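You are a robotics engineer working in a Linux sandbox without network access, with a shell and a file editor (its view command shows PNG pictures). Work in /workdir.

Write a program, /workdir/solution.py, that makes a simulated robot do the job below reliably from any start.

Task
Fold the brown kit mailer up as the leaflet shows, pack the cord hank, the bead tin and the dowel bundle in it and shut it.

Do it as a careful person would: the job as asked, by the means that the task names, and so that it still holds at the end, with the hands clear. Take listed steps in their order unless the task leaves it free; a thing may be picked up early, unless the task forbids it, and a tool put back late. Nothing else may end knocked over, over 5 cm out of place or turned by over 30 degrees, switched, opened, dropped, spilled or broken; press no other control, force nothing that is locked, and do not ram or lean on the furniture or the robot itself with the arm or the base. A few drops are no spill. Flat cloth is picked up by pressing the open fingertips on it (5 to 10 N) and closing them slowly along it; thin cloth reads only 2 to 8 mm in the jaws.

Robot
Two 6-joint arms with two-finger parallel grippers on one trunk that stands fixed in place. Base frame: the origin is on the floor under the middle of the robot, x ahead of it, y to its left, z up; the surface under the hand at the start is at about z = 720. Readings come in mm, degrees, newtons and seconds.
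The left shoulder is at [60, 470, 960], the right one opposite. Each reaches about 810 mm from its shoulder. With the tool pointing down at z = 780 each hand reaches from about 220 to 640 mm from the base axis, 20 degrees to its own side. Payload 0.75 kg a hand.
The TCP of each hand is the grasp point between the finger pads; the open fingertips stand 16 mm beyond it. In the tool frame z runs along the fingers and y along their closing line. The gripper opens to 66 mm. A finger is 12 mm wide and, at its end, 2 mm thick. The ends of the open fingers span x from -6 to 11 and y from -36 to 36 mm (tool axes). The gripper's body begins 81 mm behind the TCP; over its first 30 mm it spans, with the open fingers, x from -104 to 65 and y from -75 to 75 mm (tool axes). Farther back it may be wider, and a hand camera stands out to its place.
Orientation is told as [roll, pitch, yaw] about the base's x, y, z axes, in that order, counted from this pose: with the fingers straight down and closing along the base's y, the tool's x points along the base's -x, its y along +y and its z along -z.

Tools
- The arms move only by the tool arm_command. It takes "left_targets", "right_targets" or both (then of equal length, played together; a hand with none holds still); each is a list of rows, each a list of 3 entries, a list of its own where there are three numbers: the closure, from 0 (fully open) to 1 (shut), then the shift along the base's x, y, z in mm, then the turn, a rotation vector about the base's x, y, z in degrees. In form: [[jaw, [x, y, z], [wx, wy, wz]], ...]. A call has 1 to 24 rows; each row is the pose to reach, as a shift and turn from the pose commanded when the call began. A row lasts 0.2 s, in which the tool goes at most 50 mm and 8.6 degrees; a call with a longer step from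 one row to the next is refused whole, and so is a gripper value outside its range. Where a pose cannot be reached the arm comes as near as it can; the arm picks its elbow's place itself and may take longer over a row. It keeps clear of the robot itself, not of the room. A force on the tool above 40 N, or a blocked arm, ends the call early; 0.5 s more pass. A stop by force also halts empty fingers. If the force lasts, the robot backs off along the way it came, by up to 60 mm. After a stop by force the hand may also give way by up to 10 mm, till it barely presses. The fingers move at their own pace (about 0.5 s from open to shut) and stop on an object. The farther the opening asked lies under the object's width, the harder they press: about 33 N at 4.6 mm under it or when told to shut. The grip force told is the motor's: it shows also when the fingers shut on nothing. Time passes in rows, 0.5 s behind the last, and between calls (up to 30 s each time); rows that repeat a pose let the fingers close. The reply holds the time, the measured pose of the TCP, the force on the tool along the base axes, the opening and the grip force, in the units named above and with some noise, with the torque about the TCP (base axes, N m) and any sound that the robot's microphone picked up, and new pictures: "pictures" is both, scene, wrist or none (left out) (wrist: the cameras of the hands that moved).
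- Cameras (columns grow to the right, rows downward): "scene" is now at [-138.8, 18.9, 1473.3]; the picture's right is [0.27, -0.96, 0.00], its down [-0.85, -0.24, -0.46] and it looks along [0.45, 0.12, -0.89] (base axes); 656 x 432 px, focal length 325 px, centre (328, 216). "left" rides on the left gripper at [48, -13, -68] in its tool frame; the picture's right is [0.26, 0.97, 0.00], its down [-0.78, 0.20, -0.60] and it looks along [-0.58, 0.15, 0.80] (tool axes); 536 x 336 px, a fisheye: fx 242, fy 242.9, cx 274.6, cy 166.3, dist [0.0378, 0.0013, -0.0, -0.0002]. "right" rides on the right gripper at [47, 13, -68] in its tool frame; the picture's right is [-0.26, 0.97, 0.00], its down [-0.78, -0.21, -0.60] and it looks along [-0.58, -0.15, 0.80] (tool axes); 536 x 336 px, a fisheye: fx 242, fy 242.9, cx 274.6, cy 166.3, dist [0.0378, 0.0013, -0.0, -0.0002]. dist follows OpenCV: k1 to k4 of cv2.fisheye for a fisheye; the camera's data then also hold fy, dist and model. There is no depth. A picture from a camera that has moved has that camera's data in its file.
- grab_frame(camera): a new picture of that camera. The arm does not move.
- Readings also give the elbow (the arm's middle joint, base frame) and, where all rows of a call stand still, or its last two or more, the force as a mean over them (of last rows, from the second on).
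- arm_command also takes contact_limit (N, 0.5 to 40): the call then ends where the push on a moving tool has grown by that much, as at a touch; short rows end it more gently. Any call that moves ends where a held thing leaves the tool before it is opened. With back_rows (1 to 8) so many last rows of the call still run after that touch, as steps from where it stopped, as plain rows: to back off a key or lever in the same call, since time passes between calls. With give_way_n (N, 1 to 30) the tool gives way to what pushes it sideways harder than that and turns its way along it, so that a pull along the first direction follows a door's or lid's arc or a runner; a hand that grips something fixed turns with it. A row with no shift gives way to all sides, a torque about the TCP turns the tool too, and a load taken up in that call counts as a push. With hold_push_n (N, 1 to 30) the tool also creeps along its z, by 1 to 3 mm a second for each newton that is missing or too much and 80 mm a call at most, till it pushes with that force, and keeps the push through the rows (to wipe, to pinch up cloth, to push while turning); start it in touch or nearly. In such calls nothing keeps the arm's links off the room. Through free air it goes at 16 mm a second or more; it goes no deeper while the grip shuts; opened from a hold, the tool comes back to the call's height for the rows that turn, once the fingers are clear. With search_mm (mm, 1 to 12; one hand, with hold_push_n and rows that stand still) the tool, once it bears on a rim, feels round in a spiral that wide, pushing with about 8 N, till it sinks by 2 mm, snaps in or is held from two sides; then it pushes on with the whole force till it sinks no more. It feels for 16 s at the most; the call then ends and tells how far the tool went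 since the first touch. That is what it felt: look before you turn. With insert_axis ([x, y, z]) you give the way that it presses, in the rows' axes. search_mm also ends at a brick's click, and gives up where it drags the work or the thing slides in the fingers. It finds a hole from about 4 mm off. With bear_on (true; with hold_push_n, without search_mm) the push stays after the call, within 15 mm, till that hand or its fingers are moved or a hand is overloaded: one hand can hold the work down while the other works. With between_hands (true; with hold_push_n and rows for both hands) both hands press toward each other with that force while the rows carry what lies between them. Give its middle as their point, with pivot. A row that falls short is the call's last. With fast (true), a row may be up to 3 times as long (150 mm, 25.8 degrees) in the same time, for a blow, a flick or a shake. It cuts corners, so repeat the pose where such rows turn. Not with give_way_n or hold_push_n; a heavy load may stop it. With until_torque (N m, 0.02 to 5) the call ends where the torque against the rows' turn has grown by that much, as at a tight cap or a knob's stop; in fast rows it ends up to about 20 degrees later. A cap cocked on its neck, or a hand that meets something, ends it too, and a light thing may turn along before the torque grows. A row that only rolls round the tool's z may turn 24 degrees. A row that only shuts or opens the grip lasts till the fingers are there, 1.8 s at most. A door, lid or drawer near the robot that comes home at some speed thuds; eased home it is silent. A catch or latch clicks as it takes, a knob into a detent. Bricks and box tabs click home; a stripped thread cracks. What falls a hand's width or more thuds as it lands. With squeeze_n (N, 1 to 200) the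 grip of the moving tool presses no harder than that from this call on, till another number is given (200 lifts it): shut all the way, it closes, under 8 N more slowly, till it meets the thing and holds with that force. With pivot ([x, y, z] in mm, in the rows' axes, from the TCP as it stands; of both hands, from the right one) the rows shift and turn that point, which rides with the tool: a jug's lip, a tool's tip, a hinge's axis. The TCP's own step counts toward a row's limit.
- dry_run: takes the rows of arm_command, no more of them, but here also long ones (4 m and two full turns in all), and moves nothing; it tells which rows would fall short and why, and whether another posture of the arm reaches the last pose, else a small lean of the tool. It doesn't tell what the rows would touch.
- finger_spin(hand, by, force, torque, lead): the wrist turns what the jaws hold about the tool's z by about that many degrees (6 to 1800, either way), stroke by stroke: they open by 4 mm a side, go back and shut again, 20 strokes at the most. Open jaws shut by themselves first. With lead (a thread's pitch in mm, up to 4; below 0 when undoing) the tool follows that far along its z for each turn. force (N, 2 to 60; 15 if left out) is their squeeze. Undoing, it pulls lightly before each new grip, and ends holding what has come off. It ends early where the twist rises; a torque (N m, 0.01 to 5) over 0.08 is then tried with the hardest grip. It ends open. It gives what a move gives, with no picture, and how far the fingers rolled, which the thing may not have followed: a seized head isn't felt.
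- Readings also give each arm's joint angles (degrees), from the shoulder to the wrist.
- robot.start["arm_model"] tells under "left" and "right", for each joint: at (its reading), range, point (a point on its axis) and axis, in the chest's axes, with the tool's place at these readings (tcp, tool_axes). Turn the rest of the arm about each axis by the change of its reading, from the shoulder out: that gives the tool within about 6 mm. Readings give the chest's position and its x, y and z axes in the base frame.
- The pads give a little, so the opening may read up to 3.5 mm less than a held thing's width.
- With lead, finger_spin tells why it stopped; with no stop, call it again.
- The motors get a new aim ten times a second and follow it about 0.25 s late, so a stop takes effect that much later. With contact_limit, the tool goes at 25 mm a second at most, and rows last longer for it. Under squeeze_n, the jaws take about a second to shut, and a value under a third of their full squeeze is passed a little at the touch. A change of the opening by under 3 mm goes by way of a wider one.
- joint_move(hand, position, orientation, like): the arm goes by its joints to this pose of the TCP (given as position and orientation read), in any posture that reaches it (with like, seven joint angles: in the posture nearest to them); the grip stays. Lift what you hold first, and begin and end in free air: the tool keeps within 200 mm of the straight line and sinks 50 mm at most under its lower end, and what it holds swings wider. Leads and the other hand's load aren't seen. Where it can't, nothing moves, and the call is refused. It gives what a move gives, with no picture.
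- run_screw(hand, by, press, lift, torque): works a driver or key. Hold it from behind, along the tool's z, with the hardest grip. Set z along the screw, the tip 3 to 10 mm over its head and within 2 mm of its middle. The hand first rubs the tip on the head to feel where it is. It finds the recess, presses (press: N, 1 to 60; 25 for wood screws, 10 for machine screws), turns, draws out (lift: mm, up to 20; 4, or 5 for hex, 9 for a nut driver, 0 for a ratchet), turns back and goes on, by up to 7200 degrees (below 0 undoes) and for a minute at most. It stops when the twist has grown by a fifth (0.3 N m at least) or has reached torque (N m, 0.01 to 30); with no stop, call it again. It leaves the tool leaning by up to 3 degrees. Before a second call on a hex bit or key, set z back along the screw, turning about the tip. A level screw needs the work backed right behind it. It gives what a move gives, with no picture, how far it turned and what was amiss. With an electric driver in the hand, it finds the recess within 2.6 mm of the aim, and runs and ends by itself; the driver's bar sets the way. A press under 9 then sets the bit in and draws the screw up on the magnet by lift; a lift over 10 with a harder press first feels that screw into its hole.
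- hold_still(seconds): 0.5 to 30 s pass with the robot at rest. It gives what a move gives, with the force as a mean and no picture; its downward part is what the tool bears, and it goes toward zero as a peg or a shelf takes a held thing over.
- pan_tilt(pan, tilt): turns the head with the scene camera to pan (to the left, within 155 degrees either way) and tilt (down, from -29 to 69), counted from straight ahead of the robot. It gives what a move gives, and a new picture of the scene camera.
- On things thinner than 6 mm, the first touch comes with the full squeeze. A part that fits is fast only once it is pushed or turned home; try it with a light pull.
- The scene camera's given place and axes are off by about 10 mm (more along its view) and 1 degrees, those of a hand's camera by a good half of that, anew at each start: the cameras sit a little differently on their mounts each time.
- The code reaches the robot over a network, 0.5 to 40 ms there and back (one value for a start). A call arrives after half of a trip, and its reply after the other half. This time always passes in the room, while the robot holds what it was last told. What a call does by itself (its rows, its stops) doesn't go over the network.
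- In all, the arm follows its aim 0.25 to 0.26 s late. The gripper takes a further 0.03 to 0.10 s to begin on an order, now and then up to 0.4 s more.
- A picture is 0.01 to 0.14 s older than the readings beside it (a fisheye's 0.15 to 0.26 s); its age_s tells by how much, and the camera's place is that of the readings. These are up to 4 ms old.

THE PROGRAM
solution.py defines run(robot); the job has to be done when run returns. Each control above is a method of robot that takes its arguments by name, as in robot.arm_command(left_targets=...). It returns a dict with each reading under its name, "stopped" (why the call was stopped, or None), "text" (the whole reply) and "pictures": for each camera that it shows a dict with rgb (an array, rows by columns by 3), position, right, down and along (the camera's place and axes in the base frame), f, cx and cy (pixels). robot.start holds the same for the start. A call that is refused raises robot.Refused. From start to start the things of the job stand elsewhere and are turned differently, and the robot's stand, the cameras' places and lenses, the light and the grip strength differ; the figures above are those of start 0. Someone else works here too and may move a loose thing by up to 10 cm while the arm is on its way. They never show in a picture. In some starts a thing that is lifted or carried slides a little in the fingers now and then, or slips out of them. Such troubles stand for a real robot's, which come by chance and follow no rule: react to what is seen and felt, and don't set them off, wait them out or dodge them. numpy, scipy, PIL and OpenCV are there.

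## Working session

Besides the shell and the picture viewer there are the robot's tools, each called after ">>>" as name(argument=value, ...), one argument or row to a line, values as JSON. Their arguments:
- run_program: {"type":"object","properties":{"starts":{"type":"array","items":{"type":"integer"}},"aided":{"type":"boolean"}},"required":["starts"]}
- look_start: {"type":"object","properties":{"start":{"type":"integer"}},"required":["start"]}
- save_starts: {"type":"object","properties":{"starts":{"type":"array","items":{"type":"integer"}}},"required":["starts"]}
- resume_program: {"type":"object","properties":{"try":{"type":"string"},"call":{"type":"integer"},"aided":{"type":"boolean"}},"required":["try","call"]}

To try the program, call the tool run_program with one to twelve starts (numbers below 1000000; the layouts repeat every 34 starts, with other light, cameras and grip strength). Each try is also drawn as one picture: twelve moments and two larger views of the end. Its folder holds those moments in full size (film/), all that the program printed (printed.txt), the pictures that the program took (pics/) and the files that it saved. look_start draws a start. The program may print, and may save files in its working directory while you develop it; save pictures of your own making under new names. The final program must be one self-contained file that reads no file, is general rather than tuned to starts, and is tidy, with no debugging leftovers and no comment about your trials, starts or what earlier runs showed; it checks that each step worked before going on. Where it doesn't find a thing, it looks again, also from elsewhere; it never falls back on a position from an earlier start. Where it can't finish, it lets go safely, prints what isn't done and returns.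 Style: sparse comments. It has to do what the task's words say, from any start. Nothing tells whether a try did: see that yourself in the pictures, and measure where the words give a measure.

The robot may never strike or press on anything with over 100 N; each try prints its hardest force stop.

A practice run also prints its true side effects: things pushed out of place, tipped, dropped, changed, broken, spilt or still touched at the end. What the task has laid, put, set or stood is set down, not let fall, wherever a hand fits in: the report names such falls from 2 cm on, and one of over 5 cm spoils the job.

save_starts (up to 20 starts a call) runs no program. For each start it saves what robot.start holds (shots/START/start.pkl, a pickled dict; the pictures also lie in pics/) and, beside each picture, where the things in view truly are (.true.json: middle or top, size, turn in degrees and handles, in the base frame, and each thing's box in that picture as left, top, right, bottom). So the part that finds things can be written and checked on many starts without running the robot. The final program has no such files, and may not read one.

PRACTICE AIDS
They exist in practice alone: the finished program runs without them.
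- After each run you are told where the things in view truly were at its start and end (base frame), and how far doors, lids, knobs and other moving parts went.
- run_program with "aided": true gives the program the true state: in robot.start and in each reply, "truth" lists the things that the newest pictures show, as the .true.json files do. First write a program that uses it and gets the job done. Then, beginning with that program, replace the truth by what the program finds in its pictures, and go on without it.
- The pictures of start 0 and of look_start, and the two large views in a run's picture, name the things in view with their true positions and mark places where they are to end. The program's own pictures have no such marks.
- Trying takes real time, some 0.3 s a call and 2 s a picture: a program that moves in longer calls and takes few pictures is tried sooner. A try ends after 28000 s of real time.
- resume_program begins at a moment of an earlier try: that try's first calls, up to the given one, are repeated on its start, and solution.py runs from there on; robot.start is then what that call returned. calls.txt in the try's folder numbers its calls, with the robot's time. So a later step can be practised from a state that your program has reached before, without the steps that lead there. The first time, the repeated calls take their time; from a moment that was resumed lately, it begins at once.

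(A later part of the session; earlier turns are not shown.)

View /workdir/tmp/m.png

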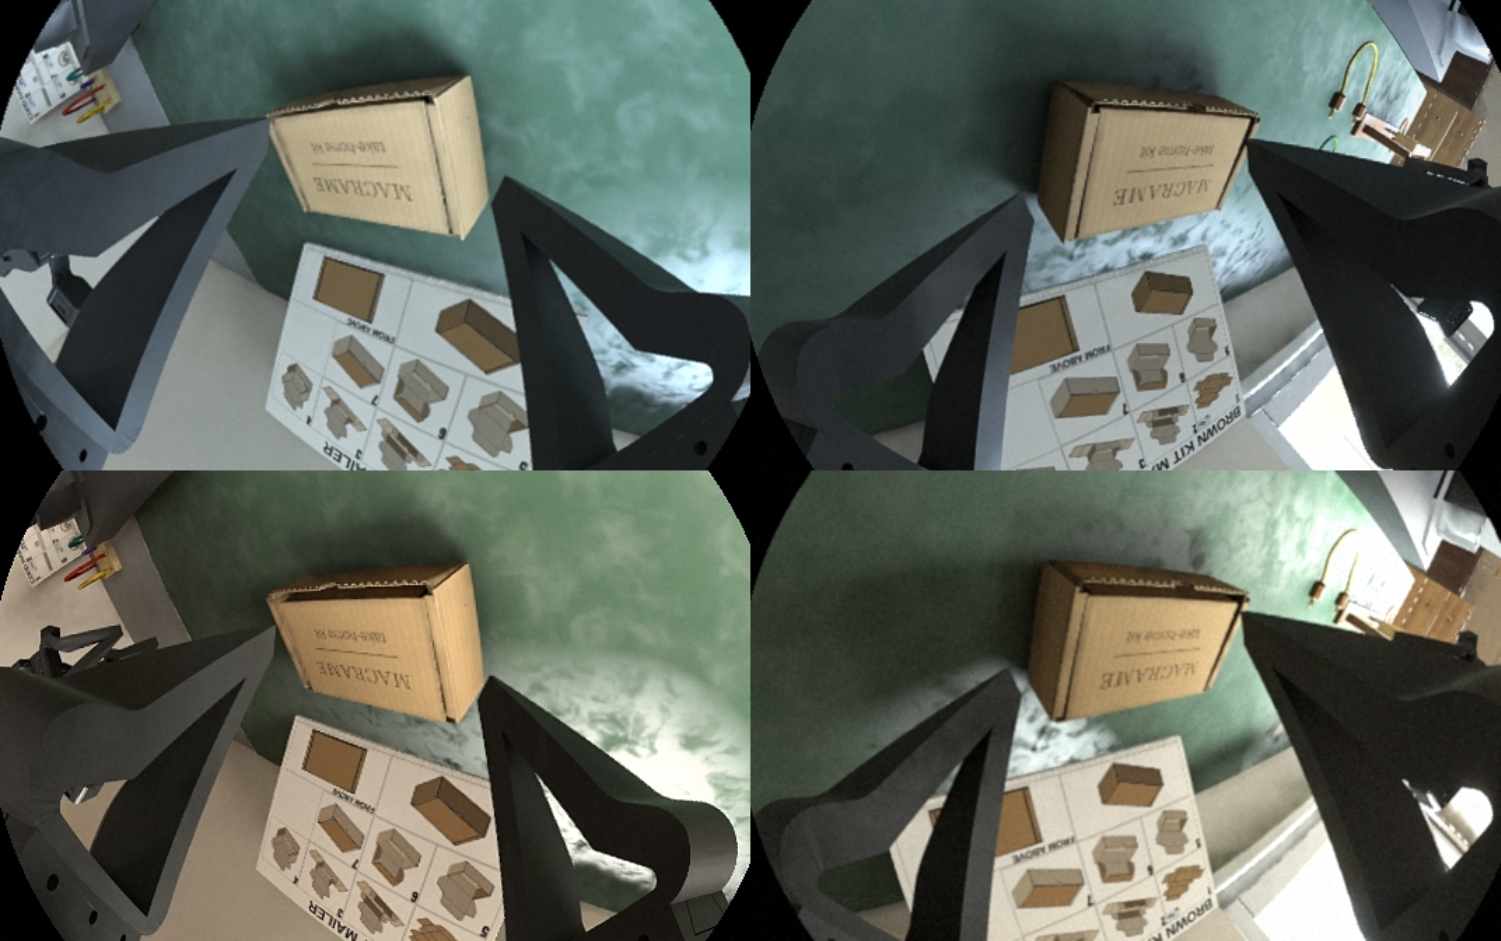

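```bash
cd /workdir && python3 - <<'E'
import glob,cv2,numpy as np
def pics(d,h): return sorted(glob.glob('runs/%s/pics/*_%s.png'%(d,h)),key=lambda f:int(f.split('/')[-1].split('_')[0]))
L=pics('094_start2047','left'); R=pics('094_start2047','right')
cv2.imwrite('tmp/m.png',np.hstack([cv2.imread(f) for f in (L[-4],R[-4])]))
E
for s in 2057 2045 2041; do echo == $s; tail -22 runs/094_start$s/calls.txt | cut -c1-200; done; sed -n 190,222p src/e_fold.py; sed -n 356,362p src/e_fold.py
```

```text
== 2057
462 1207.5 s arm_command
463 1209.1 s arm_command
464 1210.4 s arm_command
465 1211.7 s arm_command
466 1212.4 s arm_command
467 1213.2 s arm_command
468 1214.0 s arm_command
469 1215.5 s arm_command
470 1216.9 s arm_command
471 1218.0 s arm_command
472 1219.7 s arm_command
473 1220.7 s arm_command
474 1221.8 s arm_command
475 1222.7 s arm_command
476 1225.0 s arm_command
477 1225.9 s arm_command
478 1226.9 s arm_command
479 1247.4 s hold_still
480 1248.9 s arm_command
481 1252.5 s arm_command
482 1255.9 s arm_command
483 1255.9 s grab_frame
== 2045
502 1203.5 s arm_command
503 1204.9 s arm_command
504 1206.5 s arm_command
505 1207.6 s arm_command
506 1208.5 s arm_command
507 1209.4 s arm_command
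508 1210.4 s arm_command
509 1211.5 s arm_command
510 1212.3 s arm_command
511 1213.1 s arm_command
512 1214.0 s arm_command
513 1215.2 s arm_command
514 1216.5 s arm_command
515 1217.2 s arm_command
516 1219.1 s arm_command
517 1220.0 s arm_command
518 1221.0 s arm_command
519 1241.5 s hold_still
520 1243.1 s arm_command
521 1246.7 s arm_command
522 1250.0 s arm_command
523 1250.1 s grab_frame
== 2041
485 1192.0 s arm_command
486 1193.5 s arm_command
487 1194.8 s arm_command
488 1195.9 s arm_command
489 1196.7 s arm_command
490 1197.4 s arm_command
491 1198.7 s arm_command
492 1200.5 s arm_command
493 1201.7 s arm_command
494 1203.1 s arm_command
495 1204.1 s arm_command
496 1204.8 s arm_command
497 1205.9 s arm_command
498 1206.8 s arm_command
499 1208.6 s arm_command
500 1209.5 s arm_command
501 1210.4 s arm_command
502 1230.9 s hold_still
503 1232.5 s arm_command
504 1236.1 s arm_command
505 1239.5 s arm_command
506 1239.5 s grab_frame
    def before_front(self, hand, b, y, force=0., gap=3.):
        at = vec(-54 - 46 * cos(b) - gap * sin(b), y, CARD / 2 + 46 * sin(b) - gap * cos(b))
        return self.pose(hand, at, 22, np.interp(b, (70, 130), (4, 14)), -90, push=force * b / 150 * vec(sin(b), 0, cos(b)))

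    def raise_front(self):
        hand, other, start = 'right', 'left', self.angles['front']
        entry = self.pose(hand, (-54 - 57 * cos(start) - 16, -40, max(10, 38 * sin(start) - 8)), 22, 4, -90)
        self.hold(other, (16, 120), 40, 5, -180, 20, also=shifted(entry, 50 * UP))
        self.hands.reach(hand, entry)
        self.hands.go(hand, *[self.before_front(hand, b, -40, 4) for b in (*np.arange(start + 12, 136, 15), 145)], step=12)
        self.hands.wait(30)
        self.hands.go(hand, *[self.before_front(hand, b, -40) for b in (135, 120, 105, 90, 75)], step=25)
        self.angles['front'] = 86
        self.lift(hand, (-5, 0, 45))
        self.unpin()

    def square_walls(self, hand):
        """A wall stays a few degrees toward where it was last pushed. Leaning out, its ears would stop the side walls."""
        go = self.hands.go
        self.pin_base(OTHER[hand], self.behind_lid(hand, 76, 175, 18))
        go(hand, self.behind_lid(hand, 76, 73, 18, 82), free=.4)
        go(hand, *[self.behind_lid(hand, b, 73, 2, 82, force) for b, force in ((80, 0), (93, 1))], step=8, rest=4)
        go(hand, self.behind_lid(hand, 78, 73, 14, 82), self.behind_lid(hand, 78, 175, 14), step=25)
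        self.travel({hand: shifted(self.before_front(hand, 78, 55, 0, 14), 45 * UP)})
        self.hands.reach(hand, self.before_front(hand, 78, 55, 0, 14))
        go(hand, self.before_front(hand, 92, 55, 2), step=6, rest=4)
        go(hand, self.before_front(hand, 78, 55, 0, 10), shifted(self.before_front(hand, 78, 55, 0, 14), 45 * UP), step=20)
        self.angles.update(front=87, back=85)
        self.unpin((0, 10, 85))

    def pin_base(self, hand, also):
        self.hold(hand, (0, 38), 15, 10, 180, 18, 90, also)

        self.unpin((0, 0, 30))

    def steady(self, hand, also, force=21.):
        self.press_ridge(hand, (-13, 90.5), 23, 11, force, also)

    def fold_tuck(self, hand):
        """Folds the flap well short of square: its spring against the front wall is what keeps the lid down.
```

View /workdir/tmp/m.png

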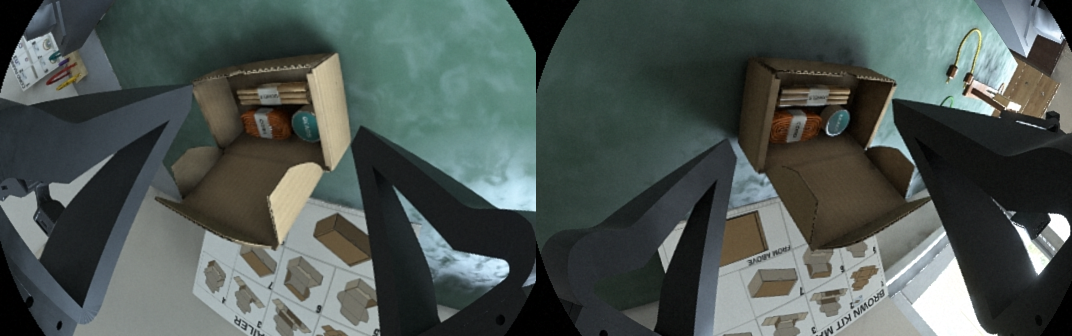

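```bash
cd /workdir && cat src/d_bench.py; cat mk.py
```

```text
# ---------------------------------------------------------------- getting about

OUT = vec(0, 1, 0)
DECK, TRUNK = (168., 880.), 132.  # the robot itself: front edge and top of its deck, front of its trunk


def attitude(side, lean=0., pitch=0., roll=0.):
    """Tool axes in the box frame. lean: fingers toward the box's middle; pitch: fingers toward the lid."""
    return rx(-side * lean) @ ry(-pitch) @ rz(-side * roll) @ DOWN


def shifted(way, by, jaw=None):
    return Way(way.p + by, way.R, way.jaw if jaw is None else jaw)


class Bench:
    """The two hands, what is known of the mailer and the things, and ways to move among them."""

    def __init__(self, robot):
        self.robot, self.hands = robot, Hands(robot)
        self.box, self.angles, self.places = None, dict.fromkeys(PANELS, 0.), {}
        self.seen, self.fixed = dict(self.angles), {}
        self.far, self.scene_pose, self.pin, self.latched = 600., None, None, set()

    def pose(self, hand, at, lean=0., pitch=0., roll=0., jaw=0., push=(0, 0, 0), finger=None):
        """A waypoint from box coordinates whose y counts toward that hand's side.
        finger: a direction; the fingertip that lies that way goes to the place, not the point between them."""
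        flip = vec(1, SIDE[hand], 1)
        at, R = flip * at, attitude(SIDE[hand], lean, pitch, roll)
        if finger is not None:
            at = at - R[:, 1] * np.sign(R[:, 1] @ (flip * finger)) * jaw / 2
        return Way(self.box(at), self.box.R @ R, jaw, self.box.R @ (flip * push))

    def tip(self, hand, finger=None):
        """Where the hand is, in the terms of pose."""
        arm, flip = self.hands[hand], vec(1, SIDE[hand], 1)
        p, R = arm.pose()
        if finger is not None:
            p = p + R[:, 1] * np.sign(R[:, 1] @ self.box.R @ (flip * finger)) * arm.jaw / 2
        return self.box.local(p) * flip

    def station(self, hand):
        return self.pose(hand, (-75, 143, 177), 35, 0, 30, 66)

    def obstacles(self, hand, *others):
        ways = [self.hands[OTHER[hand]].here(), *others]
        return cKDTree(np.vstack([card_points(self.box, self.angles)] + [hand_points(w) for w in ways]))

    def room(self, ways, obstacles, floor=0., load=None):
        """How near the hand comes to the obstacles, the robot, the floor and what stands behind the work."""
        points = np.vstack([hand_points(w, load) for w in ways])
        x, z = points[:, 0], points[:, 2]
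        robot = np.minimum(np.hypot(np.maximum(x - DECK[0], 0), np.maximum(z - DECK[1], 0)), x - TRUNK) - 8
        return min(obstacles.query(points, distance_upper_bound=30)[0].min(), robot.min(), 30,
                   z.min() - TABLE - floor, (self.far + 15 + .7 * (z - TABLE) - x).min())

    def route(self, hand, goal, others):
        arm = self.hands[hand]
        if arm.margin(goal.p, goal.R) < 0:
            raise OutOfReach("a place is out of the %s hand's reach" % hand)
        here, obstacles = arm.here(), self.obstacles(hand, *others)
        load = SIZES.get(self.hands.carrying) if arm.jaw < 1 else None

        def room(ways):
            return self.room(ways, obstacles, 15, load)

        def raised(way, by):
            return shifted(way, by * unit(UP - way.R[:, 2]), way.jaw)

        aside = Way(*self.pose(hand, (-30, 250, 170), 15)[:2], goal.jaw)
        wanted, best = min(16, room([here]) - 1, room([goal]) - 1), (-np.inf, None)
        for vias in ([], [raised(here, 50)], [raised(goal, 50)], [raised(here, 70), raised(goal, 70)],
                     [raised(here, 50), aside._replace(R=here.R), aside._replace(R=goal.R), raised(goal, 50)],
                     [raised(here, 70), aside, raised(goal, 70)]):
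            if all(arm.margin(w.p, w.R) > 1 for w in vias):
                path = arm.sweep(vias + [goal])
                best = max(best, (room(path), path), key=lambda option: option[0])
                if best[0] >= wanted:
                    break
        return best[1]

    def travel(self, goals, **options):
        paths = {h: self.route(h, w, [v for k, v in goals.items() if k != h]) for h, w in goals.items()}
        n = max(map(len, paths.values()))
        self.hands.move({h: p + p[-1:] * (n - len(p)) for h, p in paths.items()}, step=48, swing=8.4, free=.3, **options)

    def hold(self, hand, at, lean, pitch=0., roll=0., force=15., high=32., also=None):
        """Pins the card to the table with the shut fingertips. also: where the other hand goes meanwhile."""
        def over(z, push=0.):
            return self.pose(hand, (*at, z), lean, pitch, roll, push=(0, 0, -push))
        self.travel({hand: over(high), **({OTHER[hand]: also} if also else {})})
        self.hands.go(hand, over(10), free=.6)
        self.hands.go(hand, over(3), over(3, force), step=4)
        self.pin = hand, self.hands[hand].pose()[0]

    def press_card(self, goal, force=7.):
        """Sets both hands on the card, at spots that they can still reach with the mailer at the goal."""
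        hands, spots = self.hands, {}
        choices = [(0, 165), (30, 135)] + ([(85, 112), (170, 105)] if self.angles['back'] < 10 else [])
        for h in SIDE:
            def ease(spot):
                ways = [Way(box(spot[0], spot[1] * SIDE[h], 3), box.R @ DOWN, 0) for box in (self.box, goal)]
                return min(min(hands[h].margin(w.p, w.R), (w.p[0] - 255) / 2, 8) for w in ways) + spot[1] / 100
            spots[h] = max(choices, key=ease)

        def over(h, z, force=0.):
            return self.pose(h, (*spots[h], z), push=-force * UP)

        self.travel({h: over(h, 45) for h in SIDE})
        hands.move({h: [over(h, 14)] for h in SIDE}, free=.6)
        hands.move({h: [over(h, 4), over(h, 4, 4)] for h in SIDE}, step=4)
        for _ in range(2):
            hands.move({h: [over(h, self.tip(h)[2], force)] for h in SIDE})

    def leave_card(self):
        ends = {h: Way(*self.hands[h].pose(), 0) for h in SIDE}
        self.hands.move({h: [w._replace(push=self.hands[h].push), w, shifted(w, 30 * UP)] for h, w in ends.items()}, step=12)

    def follow(self):
        """The pinning fingertips stick to the card, so they tell how far it has slid."""
        hand, was = self.pin
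        self.pin = hand, self.hands[hand].pose()[0]
        self.box = Frame(*(self.box.origin + self.pin[1] - was)[:2], self.box.yaw)

    def unpin(self, by=(0, 20, 30)):
        (hand, _), self.pin = self.pin, None
        self.lift(hand, by)

    def lift(self, hand, by, jaw=None):
        way = shifted(self.hands[hand].here(), 0)
        self.hands.go(hand, way, shifted(way, self.box.R @ (vec(1, SIDE[hand], 1) * by), jaw), step=20)

    def withdraw(self):
        """Lets go of everything and draws the hands back along their fingers, the pinning hand last."""
        order = sorted(SIDE, key=lambda hand: bool(self.pin) and self.pin[0] == hand)
        self.hands.carrying = self.pin = None
        for hand in order:
            arm = self.hands[hand]
            way = Way(*arm.pose(), min(66, arm.gap + 22) if arm.gap > 1.5 else 0)
            for back in (70 * unit(.4 * UP - way.R[:, 2]), 50 * UP + 20 * self.box.R[:, 0], 20 * UP):
                try:
                    self.hands.go(hand, way, way, shifted(way, back), step=20, squeeze_n=33)
                    break
                except Trouble:
                    way = Way(*arm.pose(), way.jaw)

    # ------------------------------------------------------------ looking

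    def look_down(self):
        view = self.hands.look('scene')
        view.p, view.R = self.scene_pose
        return view.prepare(self.hands)

    def views(self, goals):
        self.travel(goals, rest=1, pictures='wrist')
        return [View(self.hands.reply['pictures'][h], self.hands[h]).prepare(self.hands) for h in goals]

    def observe(self, *changed):
        """Finds the mailer anew, and the angles of the panels that may have changed."""
        for higher, needed in ((0, .62), (45, .58), (0, .5)):
            views = self.views({h: shifted(self.station(h), higher * UP) for h in SIDE}) + [self.look_down()]
            self.box, self.angles = self.fit(views, changed)
            if self.share > needed:
                return views
        raise Trouble('the mailer is not to be made out')

    def fit(self, views, changed):
        guesses = [self.angles, self.seen] if surprise(self.seen, self.angles) > .6 else [self.angles]
        if self.angles['lid'] > 80:
            guesses += [dict(self.angles, lid=lid, tuck=177 - lid) for lid in (78, 66)]
        shape = find_shape(views, self.box, guesses, changed)
        self.share, self.seen = shape.share, dict(shape.angles, **self.fixed)
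        return shape.box, dict(self.seen)

    def find_blank(self):
        self.hands.move({h: [Way(vec(330, 330 * SIDE[h], 950), DOWN, 66)] for h in SIDE}, free=.6)
        for pan, tilt in ((0, 58), (15, 64), (-15, 52), (0, 68)):
            view = View(self.hands.take(self.robot.pan_tilt(pan=pan, tilt=tilt))['pictures']['scene'])
            score, self.box, _ = search_blank(view, (330, 0), 280, np.arange(-60, 61, 3))
            if score > .4:
                return view
        raise Trouble('the flat mailer is not to be seen')

    def calibrate(self):
        """The blank serves as the pattern for setting both arms and all cameras in one frame."""
        scene, views, matches = self.find_blank(), {h: [] for h in SIDE}, []
        for at, *angles in (((0, 130, 150), 30, -10, 0), ((-10, 125, 90), 50, 0, 0), ((40, 130, 120), 15, 0, 90),
                            ((100, 120, 130), 20, 10, 120), ((10, 170, 70), 25, 20, 70), ((-20, 110, 110), 10, -15, 30),
                            ((-30, 143, 177), 35, 0, 30)):
            goals = {}
            for h in SIDE:
                for out in range(0, 200, 15):
                    tip, R = self.pose(h, at, *angles)[:2]
                    way = Way(tip + out * unit(vec(-.3, SIDE[h], 0)), R, 66)
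                    way.p[0] += max(0, DECK[0] + 15 - hand_points(way)[:, 0].min())
                    if self.hands[h].margin(way.p, R) > 6:
                        goals[h] = way
                        break
            try:
                seen = self.views(goals) if goals else ()
            except Trouble:
                continue
            for view in seen:
                views[view.arm.name].append(view)
                matches.append((view, match_blank(view, self.box)))
        matches = [m for m in matches if m[1]]
        if min(sum(view.arm.name == h for view, _ in matches) for h in SIDE) < 3:
            raise Trouble("the hands' cameras do not make out the blank")
        seen, fingers = self.box, [match_fingers(views[h]) for h in SIDE]
        self.box, misses = solve_calibration(self.hands, seen, matches, fingers)
        if np.sort(misses)[-2] > 4:
            raise Trouble('the pictures of the blank do not agree')
        self.press_card(self.box)
        touches = [(h, self.hands[h].q) for h in SIDE]
        self.leave_card()
        self.box = solve_calibration(self.hands, seen, matches, fingers, touches)[0]
        back = self.box.R @ seen.R.T
        self.scene_pose = fit_camera(scene, self.box, (self.box.origin + back @ (scene.p - seen.origin), back @ scene.R), (5, 3, 3))[0]
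        self.far = max(580, self.box(np.c_[OUTLINE, OUTLINE[:, 0] * 0])[:, 0].max())
#!/usr/bin/env python3
"mk.py final | mk.py [see=bi] [last=7] [exp=x1] [from=063:120]"
import sys,glob,base64,pickle,py_compile
s=''.join(open(f).read() for f in sorted(glob.glob('/workdir/src/*.py')))
if sys.argv[1:]!=['final']:
    o=dict(a.split('=') for a in sys.argv[1:]); r=None
    for one in o['from'].split(',') if 'from' in o else []:
        run,call=one.split(':'); d=sorted(glob.glob('/workdir/runs/%s*'%run),key=len)[0]; cps=pickle.load(open(d+'/cps.pkl','rb'))
        if int(call) not in cps: sys.exit('checkpoints: %s'%sorted(cps))
        r=(r or [])+[(int(call),base64.b64encode(cps[int(call)]).decode())]
    s+=open('/workdir/dev/harness.py').read()+'RESUME=%r\nSEEING=%r\nLAST=%s\nCALLS=%s\n'%(r,o.get('see',''),o.get('last',9),o.get('calls',700))
    if 'exp' in o: s+=open('/workdir/dev/%s.py'%o['exp']).read()
open('/workdir/solution.py','w').write(s); py_compile.compile('/workdir/solution.py',doraise=True)
```

```bash
cd /workdir && cat dev/harness.py && cat dev/lg.py && ./mk.py && tail -5 solution.py
```

```text
import pickle, base64, zlib, traceback, sys, time
np.set_printoptions(precision=1, suppress=True, linewidth=200)
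def note(*a):
    with open('out.txt', 'a') as f: f.write(' '.join(map(str, a)) + '\n')
def panel_name(n):
    n = n.replace('brown kit mailer', '').strip()
    return n.replace('outer wall', 'outer').replace('wall top', 'top').replace('inner wall', 'inner').replace(' wall', '').replace(' flap', '').replace('lid wing', 'wing')
def short(n):
    return {'front':'F','back':'B','lid':'Lid','tuck':'Tk'}.get(n) or n.replace('left ','l').replace('right ','r').replace('front ear','FE').replace('back ear','BE').replace('outer','O').replace('top','T').replace('inner','I').replace('wing','W')
def print(*a):
    note('PRINT', *a)
class Spy:
    def __init__(s, robot):
        s._r, s.start, s.Refused, s.n, s.log, s.truth, s.J, s.clock = robot, robot.start, robot.Refused, 0, [], {}, None, 0
        s.see(robot.start)
    def see(s, r):
        for t in r.get('truth') or []: s.truth[t['name']] = dict(t, call=s.n)
    def __getattr__(s, k):
        def call(**kw):
            r = getattr(s._r, k)(**kw); s.n += 1; s.see(r); s.clock = r.get('clock', s.clock)
            f, where = sys._getframe(1), []
            while f:
                if f.f_code.co_name not in ('send','move','go','call','run','<lambda>','<module>','<listcomp>','ensure','handle','wait','look','dev_run') and f.f_code.co_filename == sys._getframe(0).f_code.co_filename: where.append('%s:%d' % (f.f_code.co_name, f.f_lineno))
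                f = f.f_back
            J, tips = s.J, {}
            if J and J.box and 'left_position' in r:
                for h in SIDE:
                    a = J.hands[h]; tips[h] = (J.box.local(a.pose(inverse(h, *read_pose(r, h)))[0]), J.box.local(a.pose(a.aim)[0]), np.array(r.get(h + '_mean force', r[h + '_contact_force'])) @ J.box.R, r[h + '_finger_gap'], h + '_targets' in kw)
            ex = [l for l in r['text'].split('\n') if not l.startswith(('left_','right_','chest','head','clock','right joints','left joints','stops so far','taken','picture'))]
            s.log.append(dict(n=s.n, k=k, where=where, tips=tips, ex=ex, truth={t['name']: t for t in r.get('truth') or []}, clock=s.clock, box=J.box.values() if J and J.box else None,
                              joints={h: dict(q=inverse(h, *read_pose(r, h)), aim=a.aim.copy(), lead=a.lead.copy(), push=a.push.copy(), drift=a.drift.copy(), moved=h + '_targets' in kw, rows=len(kw.get(h + '_targets', ()))) for h, a in J.hands.arms.items()} if J and 'left_position' in r else None))
            if ex and any(ex): note('   !!', s.n, where[:3], ex)
            return r
        return call
def pack_view(v):
    d = {k: x for k, x in v.__dict__.items() if k not in ('rgb', 'red', 'brown', 'arm', 'data', 'tones', 'colours', 'hidden') and not k.startswith('_')}
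    d['arm'] = dict(v.arm.__dict__) if v.arm else None
    d['data'] = dict(v.data, rgb=cv2.imencode('.png', np.asarray(v.data['rgb'], np.uint8))[1])
    return d
class Dev(Job):
    shift, stage = np.zeros(3), 0
    def true_box(s):
        t = s.robot.truth.get('brown kit mailer')
        return None if t is None else vec(t['centre'][0], t['centre'][1], t['yaw'] + 90) + s.shift
    def true_angles(s, since=6):
        return {panel_name(n): t['now'] for n, t in s.robot.truth.items() if 'now' in t and 'mailer' in n and t['call'] >= s.robot.n - since}
    def true_place(s, name):
        t = s.robot.truth.get(name)
        return None if t is None else vec(t['centre'][0], t['centre'][1], t['yaw']) + s.shift
    def record(s, kind, views, **more):
        pickle.dump(dict(views=[pack_view(v) for v in views], truth=s.robot.truth, n=s.robot.n, shift=s.shift, box=s.box.values(), angles=dict(s.angles),
                         places={k: p.values() for k, p in s.places.items()}, hands={h: dict(s.hands[h].__dict__) for h in SIDE}, scene_pose=s.scene_pose, **more),
                    open('%s_%03d.pkl' % (kind, s.robot.n), 'wb'))
    def calibrate(s):
        Job.calibrate(s)
        s.shift = np.zeros(3)
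        if s.true_box() is not None: s.shift = s.box.values() - s.true_box()
        note('calibrated', s.box.values(), 'shift', s.shift)
    def fit(s, views, changed):
        s.record('box', views, changed=changed)
        true = s.true_angles()
        t0 = time.process_time(); box, angles = Job.fit(s, views, changed); t0 = time.process_time() - t0
        err = box.values() - s.true_box() if s.robot.truth else np.zeros(3)
        note('%3d seen' % s.robot.n, np.round(box.values()), 'err %s' % err if np.abs(err * (1, 1, 2)).max() > 4 else '', 's%.2f' % s.share,
             ' '.join('%s=%.0f%s' % (short(k), a, '(%.0f)' % true[k] if k in true else '') for k, a in angles.items() if k in changed or abs(a - true.get(k, a)) > 9))
        return box, angles
    def observe(s, *changed):
        views = Job.observe(s, *changed)
        s.checkpoint()
        if s.robot.n > CALLS: raise SystemExit('call cap')
        return views
    def search(s, names, views):
        views = Job.search(s, names, views); s.record('survey', views)
        note('%3d search' % s.robot.n, len(views), *['%s %.2f %s' % (n[:4], find_thing(views, n, *WORK_AREA)[0], np.round(s.places[n].values() - (0 if s.true_place(n) is None else s.true_place(n)))) for n in names])
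        return views
    def locate(s, name, views):
        s.record('thing', views, name=name); Job.locate(s, name, views)
        note('%3d locate' % s.robot.n, name, np.round(s.places[name].values()), s.true_place(name))
    def checkpoint(s):
        s.robot.saved[s.robot.n] = zlib.compress(pickle.dumps(freeze({k: v for k, v in s.__dict__.items() if k not in ('robot', 'hands')}) | {'arms': {h: s.hands[h].__dict__ for h in SIDE}, 'TRUTH': s.robot.truth}))
        pickle.dump(s.robot.saved, open('cps.pkl', 'wb'))
def freeze(o):
    if isinstance(o, Frame): return ('FRAME', o.values())
    if isinstance(o, dict): return {k: freeze(v) for k, v in o.items()}
    if isinstance(o, tuple): return tuple(freeze(v) for v in o)
    return o
def thaw(o):
    if isinstance(o, tuple) and len(o) == 2 and isinstance(o[0], str) and o[0] == 'FRAME': return Frame(*o[1])
    if isinstance(o, dict): return {k: thaw(v) for k, v in o.items()}
    if isinstance(o, tuple): return tuple(thaw(v) for v in o)
    return o
def run(robot):
    if RESUME: robot.start['pictures'] = {h: dict(position=[0,0,0], right=[1,0,0], down=[0,1,0], along=[0,0,1]) for h in SIDE}
    spy = Spy(robot); spy.saved = {}; J = spy.J = Dev(spy); t0 = time.time()
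    if RESUME:
        spy.n, st = min([(n, pickle.loads(zlib.decompress(base64.b64decode(b)))) for n, b in RESUME], key=lambda c: sum(np.abs(c[1]['arms'][h]['q'] - J.hands[h].q).sum() for h in SIDE))
        for h in SIDE: J.hands[h].__dict__.update(st['arms'][h])
        spy.truth = dict(st.pop('TRUTH'), **spy.truth); del st['arms']; J.__dict__.update(thaw(st))
    try:
        if 'main' in globals(): main(J)
        else:
            for J.stage in range(J.stage, min(LAST + 1, len(Job.STEPS))):
                note('== %s  call %d clock %.0f real %.0f' % (Job.STEPS[J.stage][0], spy.n, spy.clock, time.time() - t0))
                Job.STEPS[J.stage][1](J)
                if J.stage == 0: J.stage = 1; J.checkpoint()
            note('== END call %d clock %.0f real %.0f' % (spy.n, spy.clock, time.time() - t0))
    except (Trouble, SystemExit) as t: note('GAVE UP', t)
    except Exception: note('CRASH', ' / '.join(l.strip() for l in traceback.format_exc().split('\n')[-8:] if '~~' not in l))
    pickle.dump(spy.log, open('log.pkl', 'wb'))
#!/usr/bin/env python3
"lg.py run from to [angles regex]: call by call"
import sys,glob,pickle,re,numpy as np
np.set_printoptions(precision=1,suppress=True,linewidth=200)
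src=open('/workdir/dev/harness.py').read(); exec(src[src.index('def panel_name'):src.index('def print')])
d=sorted(glob.glob('/workdir/runs/%s*'%sys.argv[1]),key=len)[0]; a,b=int(sys.argv[2]),int(sys.argv[3]); pat=sys.argv[4] if len(sys.argv)>4 else '.'
for e in pickle.load(open(d+'/log.pkl','rb')):
    if not a<=e['n']<=b: continue
    s='%d %s'%(e['n'],'<'.join(w if i==0 or 1 else w for i,w in enumerate([w for w in e['where'] if not w.startswith(('reach','views','lift'))][:1])))
    for h,(p,aim,f,gap,moved) in e['tips'].items():
        if moved or e['k']=='hold_still': s+=' %s(%.0f %.0f %.1f)e(%.0f %.0f %.0f)f(%.0f %.0f %.0f)g%.0f'%(h[0].upper(),*p,*(p-aim),*f,gap)
    t=e['truth'].get('brown kit mailer')
    if t: s+=' box %d %d %d %d/%d'%(*t['centre'],t['yaw']+90,t['tilt'])
    for n,t in sorted(e['truth'].items()):
        k=short(panel_name(n)) if 'now' in t else ''.join(w[0] for w in n.split())
        if 'now' in t and re.fullmatch(pat,k) and abs(t['now'])>.6: s+=' %s=%.0f'%(k,t['now'])
        elif 'now' not in t and pat!='.' and re.fullmatch(pat,k): s+=' %s=%s'%(k,(*map(int,t['centre']),int(t['yaw']),int(t['tilt'])))
    print(s,*[x for x in e['ex'] if x])
    pickle.dump(spy.log, open('log.pkl', 'wb'))
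RESUME=None
SEEING=''
LAST=9
CALLS=700
```

>>> run_program(
  starts=[2057,2045,2048,2047],
  aided=true,
)

```text
start 2057: the program ran to its end; ended at 1262 s after 482 calls; force stops 1, the hardest at 40 N; side effects: none; picture: runs/095_start2057/film.png
truly, at the start (base frame, mm): brown kit mailer middle [271.0, 4.0, 721.0], turned -67.0 degrees; cord hank middle [519.0, 240.0, 730.0], turned 97.0 degrees; brown kit mailer inside top [274.0, 5.0, 723.0], turned -67.0 degrees; bead tin middle [332.0, 283.0, 730.0], turned 139.0 degrees; dowel bundle middle [396.0, -259.0, 728.0], turned 68.0 degrees; brown kit mailer right outer wall middle [319.0, -109.0, 721.0], turned to -0.0 degrees (shut 90.0, open 0.0); brown kit mailer right wall top middle [332.0, -139.0, 721.0], turned to 0.0 degrees (shut 90.0, open 0.0); brown kit mailer right back ear middle [390.0, -69.0, 721.0], turned to 0.0 degrees (shut 90.0, open 0.0); brown kit mailer right inner wall middle [344.0, -168.0, 721.0], turned to 0.0 degrees (shut 90.0, open 0.0); brown kit mailer right front ear middle [240.0, -133.0, 721.0], turned to -0.0 degrees (shut 90.0, open 0.0); brown kit mailer left lid wing middle [382.0, 164.0, 721.0], turned to 0.0 degrees (shut 90.0, open 0.0); brown kit mailer back wall middle [347.0, 36.0, 721.0], turned to -0.0 degrees (shut 90.0, open 0.0); yellow cord peg middle [327.0, 367.0, 730.0], turned -90.0 degrees; brown kit mailer right lid wing middle [463.0, -26.0, 721.0], turned to 0.0 degrees (shut 90.0, open 0.0); brown kit mailer left back ear middle [301.0, 140.0, 721.0], turned to 0.0 degrees (shut 90.0, open 0.0); brown kit mailer front wall middle [195.0, -29.0, 721.0], turned to 0.0 degrees (shut 90.0, open 0.0)
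truly, at the end (base frame, mm): brown kit mailer left wall top middle [392.0, 95.0, 780.0], turned to 90.2 degrees (shut 90.0, open 0.0); brown kit mailer right wall top middle [393.0, -85.0, 780.0], turned to 89.5 degrees (shut 90.0, open 0.0); brown kit mailer left front ear middle [359.0, 95.0, 751.0], turned to 89.4 degrees (shut 90.0, open 0.0); brown kit mailer right front ear middle [359.0, -85.0, 751.0], turned to 89.4 degrees (shut 90.0, open 0.0); brown kit mailer left outer wall middle [392.0, 98.0, 751.0], turned to 89.5 degrees (shut 90.0, open 0.0); brown kit mailer left lid wing middle [397.0, 86.0, 756.0], turned to 91.5 degrees (shut 90.0, open 0.0); brown kit mailer left inner wall middle [392.0, 91.0, 751.0], turned to 89.1 degrees (shut 90.0, open 0.0); brown kit mailer right outer wall middle [393.0, -89.0, 751.0], turned to 89.5 degrees (shut 90.0, open 0.0); brown kit mailer right lid wing middle [397.0, -76.0, 756.0], turned to 93.1 degrees (shut 90.0, open 0.0); brown kit mailer right inner wall middle [393.0, -82.0, 751.0], turned to 89.8 degrees (shut 90.0, open 0.0); brown kit mailer lid middle [397.0, 5.0, 777.0], turned to 95.3 degrees (shut 90.0, open 0.0); brown kit mailer front wall middle [335.0, 5.0, 750.0], turned to 84.0 degrees (shut 90.0, open 0.0); brown kit mailer tuck flap middle [343.0, 5.0, 749.0], turned to 83.6 degrees (shut 90.0, open 0.0); brown kit mailer back wall middle [448.0, 5.0, 751.0], turned to 87.2 degrees (shut 90.0, open 0.0); yellow cord peg middle [327.0, 367.0, 730.0], turned -90.0 degrees; yellow swag cord middle [239.0, 435.0, 724.0]
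truly, parts that move: brown kit mailer right outer wall turns from 90 (shut) to 0 (open) degrees: -0 at the start, -0.3 to 91.2 on the way, 89.5 at the end; brown kit mailer right wall top turns from 90 (shut) to 0 (open) degrees: 0 at the start, -1 to 91.5 on the way, 89.5 at the end; brown kit mailer right back ear turns from 90 (shut) to 0 (open) degrees: 0 at the start, -18.8 to 143 on the way, 89.4 at the end; brown kit mailer right inner wall turns from 90 (shut) to 0 (open) degrees: 0 at the start, 0 to 105.2 on the way, 89.8 at the end; brown kit mailer right front ear turns from 90 (shut) to 0 (open) degrees: -0 at the start, -12.2 to 154.8 on the way, 89.4 at the end; brown kit mailer left lid wing turns from 90 (shut) to 0 (open) degrees: 0 at the start, -0.7 to 154.3 on the way, 91.5 at the end; brown kit mailer back wall turns from 90 (shut) to 0 (open) degrees: -0 at the start, -0 to 100.5 on the way, 87.2 at the end; brown kit mailer right lid wing turns from 90 (shut) to 0 (open) degrees: 0 at the start, -20 to 156.9 on the way, 93.1 at the end

start 2045: the program ran to its end; ended at 1277 s after 533 calls; force stops 0; side effects: none; picture: runs/095_start2045/film.png
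truly, at the start (base frame, mm): brown kit mailer middle [306.0, 39.0, 721.0], turned -92.0 degrees; cord hank middle [303.0, 325.0, 730.0], turned 0.0 degrees; brown kit mailer inside top [310.0, 39.0, 723.0], turned -92.0 degrees; bead tin middle [531.0, 259.0, 730.0], turned -143.0 degrees; dowel bundle middle [461.0, -281.0, 728.0], turned -86.0 degrees; brown kit mailer right outer wall middle [301.0, -83.0, 721.0], turned to -0.0 degrees (shut 90.0, open 0.0); brown kit mailer right wall top middle [299.0, -116.0, 721.0], turned to 0.0 degrees (shut 90.0, open 0.0); brown kit mailer right front ear middle [219.0, -71.0, 721.0], turned to -0.0 degrees (shut 90.0, open 0.0); brown kit mailer right inner wall middle [298.0, -147.0, 721.0], turned to 0.0 degrees (shut 90.0, open 0.0); brown kit mailer right back ear middle [383.0, -78.0, 721.0], turned to 0.0 degrees (shut 90.0, open 0.0); brown kit mailer front wall middle [223.0, 43.0, 721.0], turned to 0.0 degrees (shut 90.0, open 0.0); brown kit mailer back wall middle [389.0, 36.0, 721.0], turned to -0.0 degrees (shut 90.0, open 0.0); brown kit mailer right lid wing middle [466.0, -71.0, 721.0], turned to 0.0 degrees (shut 90.0, open 0.0); brown kit mailer lid middle [470.0, 32.0, 721.0], turned to -0.0 degrees (shut 90.0, open 0.0); yellow cord peg middle [377.0, 417.0, 730.0], turned -90.0 degrees; brown kit mailer left outer wall middle [311.0, 161.0, 721.0], turned to -0.0 degrees (shut 90.0, open 0.0)
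truly, at the end (base frame, mm): brown kit mailer left wall top middle [404.0, 107.0, 780.0], turned to 87.6 degrees (shut 90.0, open 0.0); brown kit mailer right wall top middle [411.0, -73.0, 780.0], turned to 88.4 degrees (shut 90.0, open 0.0); brown kit mailer left front ear middle [371.0, 106.0, 752.0], turned to 89.4 degrees (shut 90.0, open 0.0); brown kit mailer right front ear middle [378.0, -74.0, 752.0], turned to 89.6 degrees (shut 90.0, open 0.0); brown kit mailer left outer wall middle [404.0, 111.0, 751.0], turned to 89.5 degrees (shut 90.0, open 0.0); brown kit mailer left lid wing middle [405.0, 98.0, 756.0], turned to 93.2 degrees (shut 90.0, open 0.0); brown kit mailer left inner wall middle [404.0, 104.0, 751.0], turned to 91.7 degrees (shut 90.0, open 0.0); brown kit mailer right lid wing middle [412.0, -64.0, 756.0], turned to 91.2 degrees (shut 90.0, open 0.0); brown kit mailer right outer wall middle [411.0, -76.0, 751.0], turned to 89.5 degrees (shut 90.0, open 0.0); brown kit mailer right inner wall middle [411.0, -69.0, 751.0], turned to 90.9 degrees (shut 90.0, open 0.0); brown kit mailer lid middle [408.0, 17.0, 777.0], turned to 91.2 degrees (shut 90.0, open 0.0); brown kit mailer front wall middle [351.0, 15.0, 750.0], turned to 83.8 degrees (shut 90.0, open 0.0); brown kit mailer tuck flap middle [356.0, 15.0, 749.0], turned to 88.2 degrees (shut 90.0, open 0.0); brown kit mailer back wall middle [461.0, 19.0, 751.0], turned to 91.3 degrees (shut 90.0, open 0.0); yellow cord peg middle [377.0, 417.0, 730.0], turned -90.0 degrees; yellow swag cord middle [289.0, 485.0, 724.0]
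truly, parts that move: brown kit mailer right outer wall turns from 90 (shut) to 0 (open) degrees: -0 at the start, -0.5 to 91.3 on the way, 89.5 at the end; brown kit mailer right wall top turns from 90 (shut) to 0 (open) degrees: 0 at the start, -0.9 to 93.9 on the way, 88.4 at the end; brown kit mailer right front ear turns from 90 (shut) to 0 (open) degrees: -0 at the start, -11.4 to 155.6 on the way, 89.6 at the end; brown kit mailer right inner wall turns from 90 (shut) to 0 (open) degrees: 0 at the start, -0.1 to 109.5 on the way, 90.9 at the end; brown kit mailer right back ear turns from 90 (shut) to 0 (open) degrees: 0 at the start, -20.4 to 144.2 on the way, 89.5 at the end; brown kit mailer front wall turns from 90 (shut) to 0 (open) degrees: 0 at the start, 0 to 141 on the way, 83.8 at the end; brown kit mailer back wall turns from 90 (shut) to 0 (open) degrees: -0 at the start, -0 to 99.5 on the way, 91.3 at the end; brown kit mailer right lid wing turns from 90 (shut) to 0 (open) degrees: 0 at the start, -21.7 to 153.8 on the way, 91.2 at the end

start 2048: the program ran to its end; ended at 1191 s after 478 calls; force stops 0; side effects: none; picture: runs/095_start2048/film.png
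truly, at the start (base frame, mm): brown kit mailer middle [310.0, -10.0, 721.0], turned -99.0 degrees; cord hank middle [454.0, 370.0, 730.0], turned -153.0 degrees; brown kit mailer inside top [314.0, -11.0, 723.0], turned -99.0 degrees; bead tin middle [410.0, 267.0, 730.0], turned 68.0 degrees; dowel bundle middle [435.0, -277.0, 728.0], turned 140.0 degrees; brown kit mailer right outer wall middle [292.0, -132.0, 721.0], turned to -0.0 degrees (shut 90.0, open 0.0); brown kit mailer front wall middle [228.0, 2.0, 721.0], turned to 0.0 degrees (shut 90.0, open 0.0); brown kit mailer right front ear middle [212.0, -111.0, 721.0], turned to -0.0 degrees (shut 90.0, open 0.0); brown kit mailer right wall top middle [287.0, -164.0, 721.0], turned to 0.0 degrees (shut 90.0, open 0.0); brown kit mailer back wall middle [392.0, -23.0, 721.0], turned to -0.0 degrees (shut 90.0, open 0.0); brown kit mailer right back ear middle [374.0, -135.0, 721.0], turned to 0.0 degrees (shut 90.0, open 0.0); brown kit mailer right inner wall middle [282.0, -195.0, 721.0], turned to 0.0 degrees (shut 90.0, open 0.0); brown kit mailer left outer wall middle [328.0, 111.0, 721.0], turned to -0.0 degrees (shut 90.0, open 0.0); brown kit mailer left front ear middle [246.0, 114.0, 721.0], turned to -0.0 degrees (shut 90.0, open 0.0); brown kit mailer lid middle [472.0, -35.0, 721.0], turned to -0.0 degrees (shut 90.0, open 0.0); brown kit mailer right lid wing middle [458.0, -137.0, 721.0], turned to 0.0 degrees (shut 90.0, open 0.0)
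truly, at the end (base frame, mm): brown kit mailer right wall top middle [401.0, -95.0, 780.0], turned to 87.5 degrees (shut 90.0, open 0.0); brown kit mailer left wall top middle [407.0, 86.0, 780.0], turned to 90.5 degrees (shut 90.0, open 0.0); brown kit mailer right front ear middle [368.0, -94.0, 751.0], turned to 89.4 degrees (shut 90.0, open 0.0); brown kit mailer left front ear middle [374.0, 87.0, 751.0], turned to 89.5 degrees (shut 90.0, open 0.0); brown kit mailer right outer wall middle [401.0, -98.0, 751.0], turned to 89.5 degrees (shut 90.0, open 0.0); brown kit mailer right lid wing middle [402.0, -86.0, 756.0], turned to 91.6 degrees (shut 90.0, open 0.0); brown kit mailer right inner wall middle [401.0, -91.0, 751.0], turned to 91.8 degrees (shut 90.0, open 0.0); brown kit mailer left lid wing middle [407.0, 78.0, 756.0], turned to 88.9 degrees (shut 90.0, open 0.0); brown kit mailer left outer wall middle [407.0, 89.0, 751.0], turned to 89.5 degrees (shut 90.0, open 0.0); brown kit mailer left inner wall middle [407.0, 82.0, 751.0], turned to 88.8 degrees (shut 90.0, open 0.0); brown kit mailer lid middle [404.0, -5.0, 777.0], turned to 91.2 degrees (shut 90.0, open 0.0); brown kit mailer front wall middle [347.0, -3.0, 750.0], turned to 84.6 degrees (shut 90.0, open 0.0); brown kit mailer tuck flap middle [353.0, -3.0, 749.0], turned to 88.2 degrees (shut 90.0, open 0.0); brown kit mailer back wall middle [457.0, -6.0, 751.0], turned to 91.3 degrees (shut 90.0, open 0.0); yellow cord peg middle [327.0, 417.0, 730.0], turned -90.0 degrees; green cord peg middle [492.0, 468.0, 730.0], turned -90.0 degrees
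truly, parts that move: brown kit mailer right outer wall turns from 90 (shut) to 0 (open) degrees: -0 at the start, -0.5 to 90.6 on the way, 89.5 at the end; brown kit mailer front wall turns from 90 (shut) to 0 (open) degrees: 0 at the start, 0 to 144 on the way, 84.6 at the end; brown kit mailer right front ear turns from 90 (shut) to 0 (open) degrees: -0 at the start, -18 to 153.6 on the way, 89.4 at the end; brown kit mailer right wall top turns from 90 (shut) to 0 (open) degrees: 0 at the start, -0.8 to 95.8 on the way, 87.5 at the end; brown kit mailer back wall turns from 90 (shut) to 0 (open) degrees: -0 at the start, -0.1 to 95.1 on the way, 91.3 at the end; brown kit mailer right back ear turns from 90 (shut) to 0 (open) degrees: 0 at the start, -19.8 to 140.9 on the way, 89.4 at the end; brown kit mailer right inner wall turns from 90 (shut) to 0 (open) degrees: 0 at the start, 0 to 109.6 on the way, 91.8 at the end; brown kit mailer left outer wall turns from 90 (shut) to 0 (open) degrees: -0 at the start, -0.9 to 90.6 on the way, 89.5 at the end

start 2047: the program ran to its end; ended at 1241 s after 508 calls; force stops 1, the hardest at 40 N; side effects: none; picture: runs/095_start2047/film.png
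truly, at the start (base frame, mm): brown kit mailer middle [307.0, -37.0, 721.0], turned -80.0 degrees; cord hank middle [456.0, 221.0, 730.0], turned -76.0 degrees; brown kit mailer inside top [311.0, -36.0, 723.0], turned -80.0 degrees; bead tin middle [360.0, 311.0, 730.0], turned 70.0 degrees; dowel bundle middle [448.0, -257.0, 728.0], turned 89.0 degrees; brown kit mailer right back ear middle [407.0, -134.0, 721.0], turned to 0.0 degrees (shut 90.0, open 0.0); brown kit mailer right outer wall middle [328.0, -157.0, 721.0], turned to -0.0 degrees (shut 90.0, open 0.0); brown kit mailer right wall top middle [334.0, -189.0, 721.0], turned to 0.0 degrees (shut 90.0, open 0.0); brown kit mailer right inner wall middle [339.0, -220.0, 721.0], turned to 0.0 degrees (shut 90.0, open 0.0); brown kit mailer right lid wing middle [487.0, -109.0, 721.0], turned to 0.0 degrees (shut 90.0, open 0.0); brown kit mailer back wall middle [388.0, -22.0, 721.0], turned to -0.0 degrees (shut 90.0, open 0.0); brown kit mailer right front ear middle [246.0, -163.0, 721.0], turned to -0.0 degrees (shut 90.0, open 0.0); brown kit mailer lid middle [469.0, -8.0, 721.0], turned to -0.0 degrees (shut 90.0, open 0.0); brown kit mailer front wall middle [225.0, -51.0, 721.0], turned to 0.0 degrees (shut 90.0, open 0.0); brown kit mailer left inner wall middle [274.0, 147.0, 721.0], turned to 0.0 degrees (shut 90.0, open 0.0); yellow cord peg middle [327.0, 367.0, 730.0], turned -90.0 degrees
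truly, at the end (base frame, mm): brown kit mailer right wall top middle [416.0, -109.0, 780.0], turned to 89.1 degrees (shut 90.0, open 0.0); brown kit mailer left wall top middle [414.0, 71.0, 779.0], turned to 91.6 degrees (shut 90.0, open 0.0); brown kit mailer right front ear middle [383.0, -110.0, 751.0], turned to 89.4 degrees (shut 90.0, open 0.0); brown kit mailer left front ear middle [381.0, 71.0, 751.0], turned to 89.4 degrees (shut 90.0, open 0.0); brown kit mailer right lid wing middle [417.0, -100.0, 756.0], turned to 91.8 degrees (shut 90.0, open 0.0); brown kit mailer right outer wall middle [416.0, -113.0, 751.0], turned to 89.5 degrees (shut 90.0, open 0.0); brown kit mailer right inner wall middle [416.0, -106.0, 751.0], turned to 90.2 degrees (shut 90.0, open 0.0); brown kit mailer left lid wing middle [415.0, 62.0, 756.0], turned to 91.2 degrees (shut 90.0, open 0.0); brown kit mailer left outer wall middle [414.0, 74.0, 751.0], turned to 89.5 degrees (shut 90.0, open 0.0); brown kit mailer left inner wall middle [414.0, 67.0, 751.0], turned to 87.7 degrees (shut 90.0, open 0.0); brown kit mailer lid middle [416.0, -19.0, 777.0], turned to 91.2 degrees (shut 90.0, open 0.0); brown kit mailer front wall middle [358.0, -20.0, 750.0], turned to 84.3 degrees (shut 90.0, open 0.0); brown kit mailer tuck flap middle [364.0, -20.0, 749.0], turned to 88.2 degrees (shut 90.0, open 0.0); brown kit mailer back wall middle [469.0, -19.0, 751.0], turned to 91.3 degrees (shut 90.0, open 0.0); yellow cord peg middle [327.0, 367.0, 730.0], turned -90.0 degrees; green cord peg middle [492.0, 418.0, 730.0], turned -90.0 degrees
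truly, parts that move: brown kit mailer right back ear turns from 90 (shut) to 0 (open) degrees: 0 at the start, -19 to 144.2 on the way, 89.5 at the end; brown kit mailer right outer wall turns from 90 (shut) to 0 (open) degrees: -0 at the start, -0 to 90.5 on the way, 89.5 at the end; brown kit mailer right wall top turns from 90 (shut) to 0 (open) degrees: 0 at the start, -0.9 to 98 on the way, 89.1 at the end; brown kit mailer right inner wall turns from 90 (shut) to 0 (open) degrees: 0 at the start, 0 to 109.3 on the way, 90.2 at the end; brown kit mailer right lid wing turns from 90 (shut) to 0 (open) degrees: 0 at the start, -17.7 to 154.9 on the way, 91.8 at the end; brown kit mailer back wall turns from 90 (shut) to 0 (open) degrees: -0 at the start, -0.1 to 94.6 on the way, 91.3 at the end; brown kit mailer right front ear turns from 90 (shut) to 0 (open) degrees: -0 at the start, -20.4 to 148.8 on the way, 89.4 at the end; brown kit mailer lid turns from 90 (shut) to 0 (open) degrees: -0 at the start, -5 to 91.2 on the way, 91.2 at the end
```

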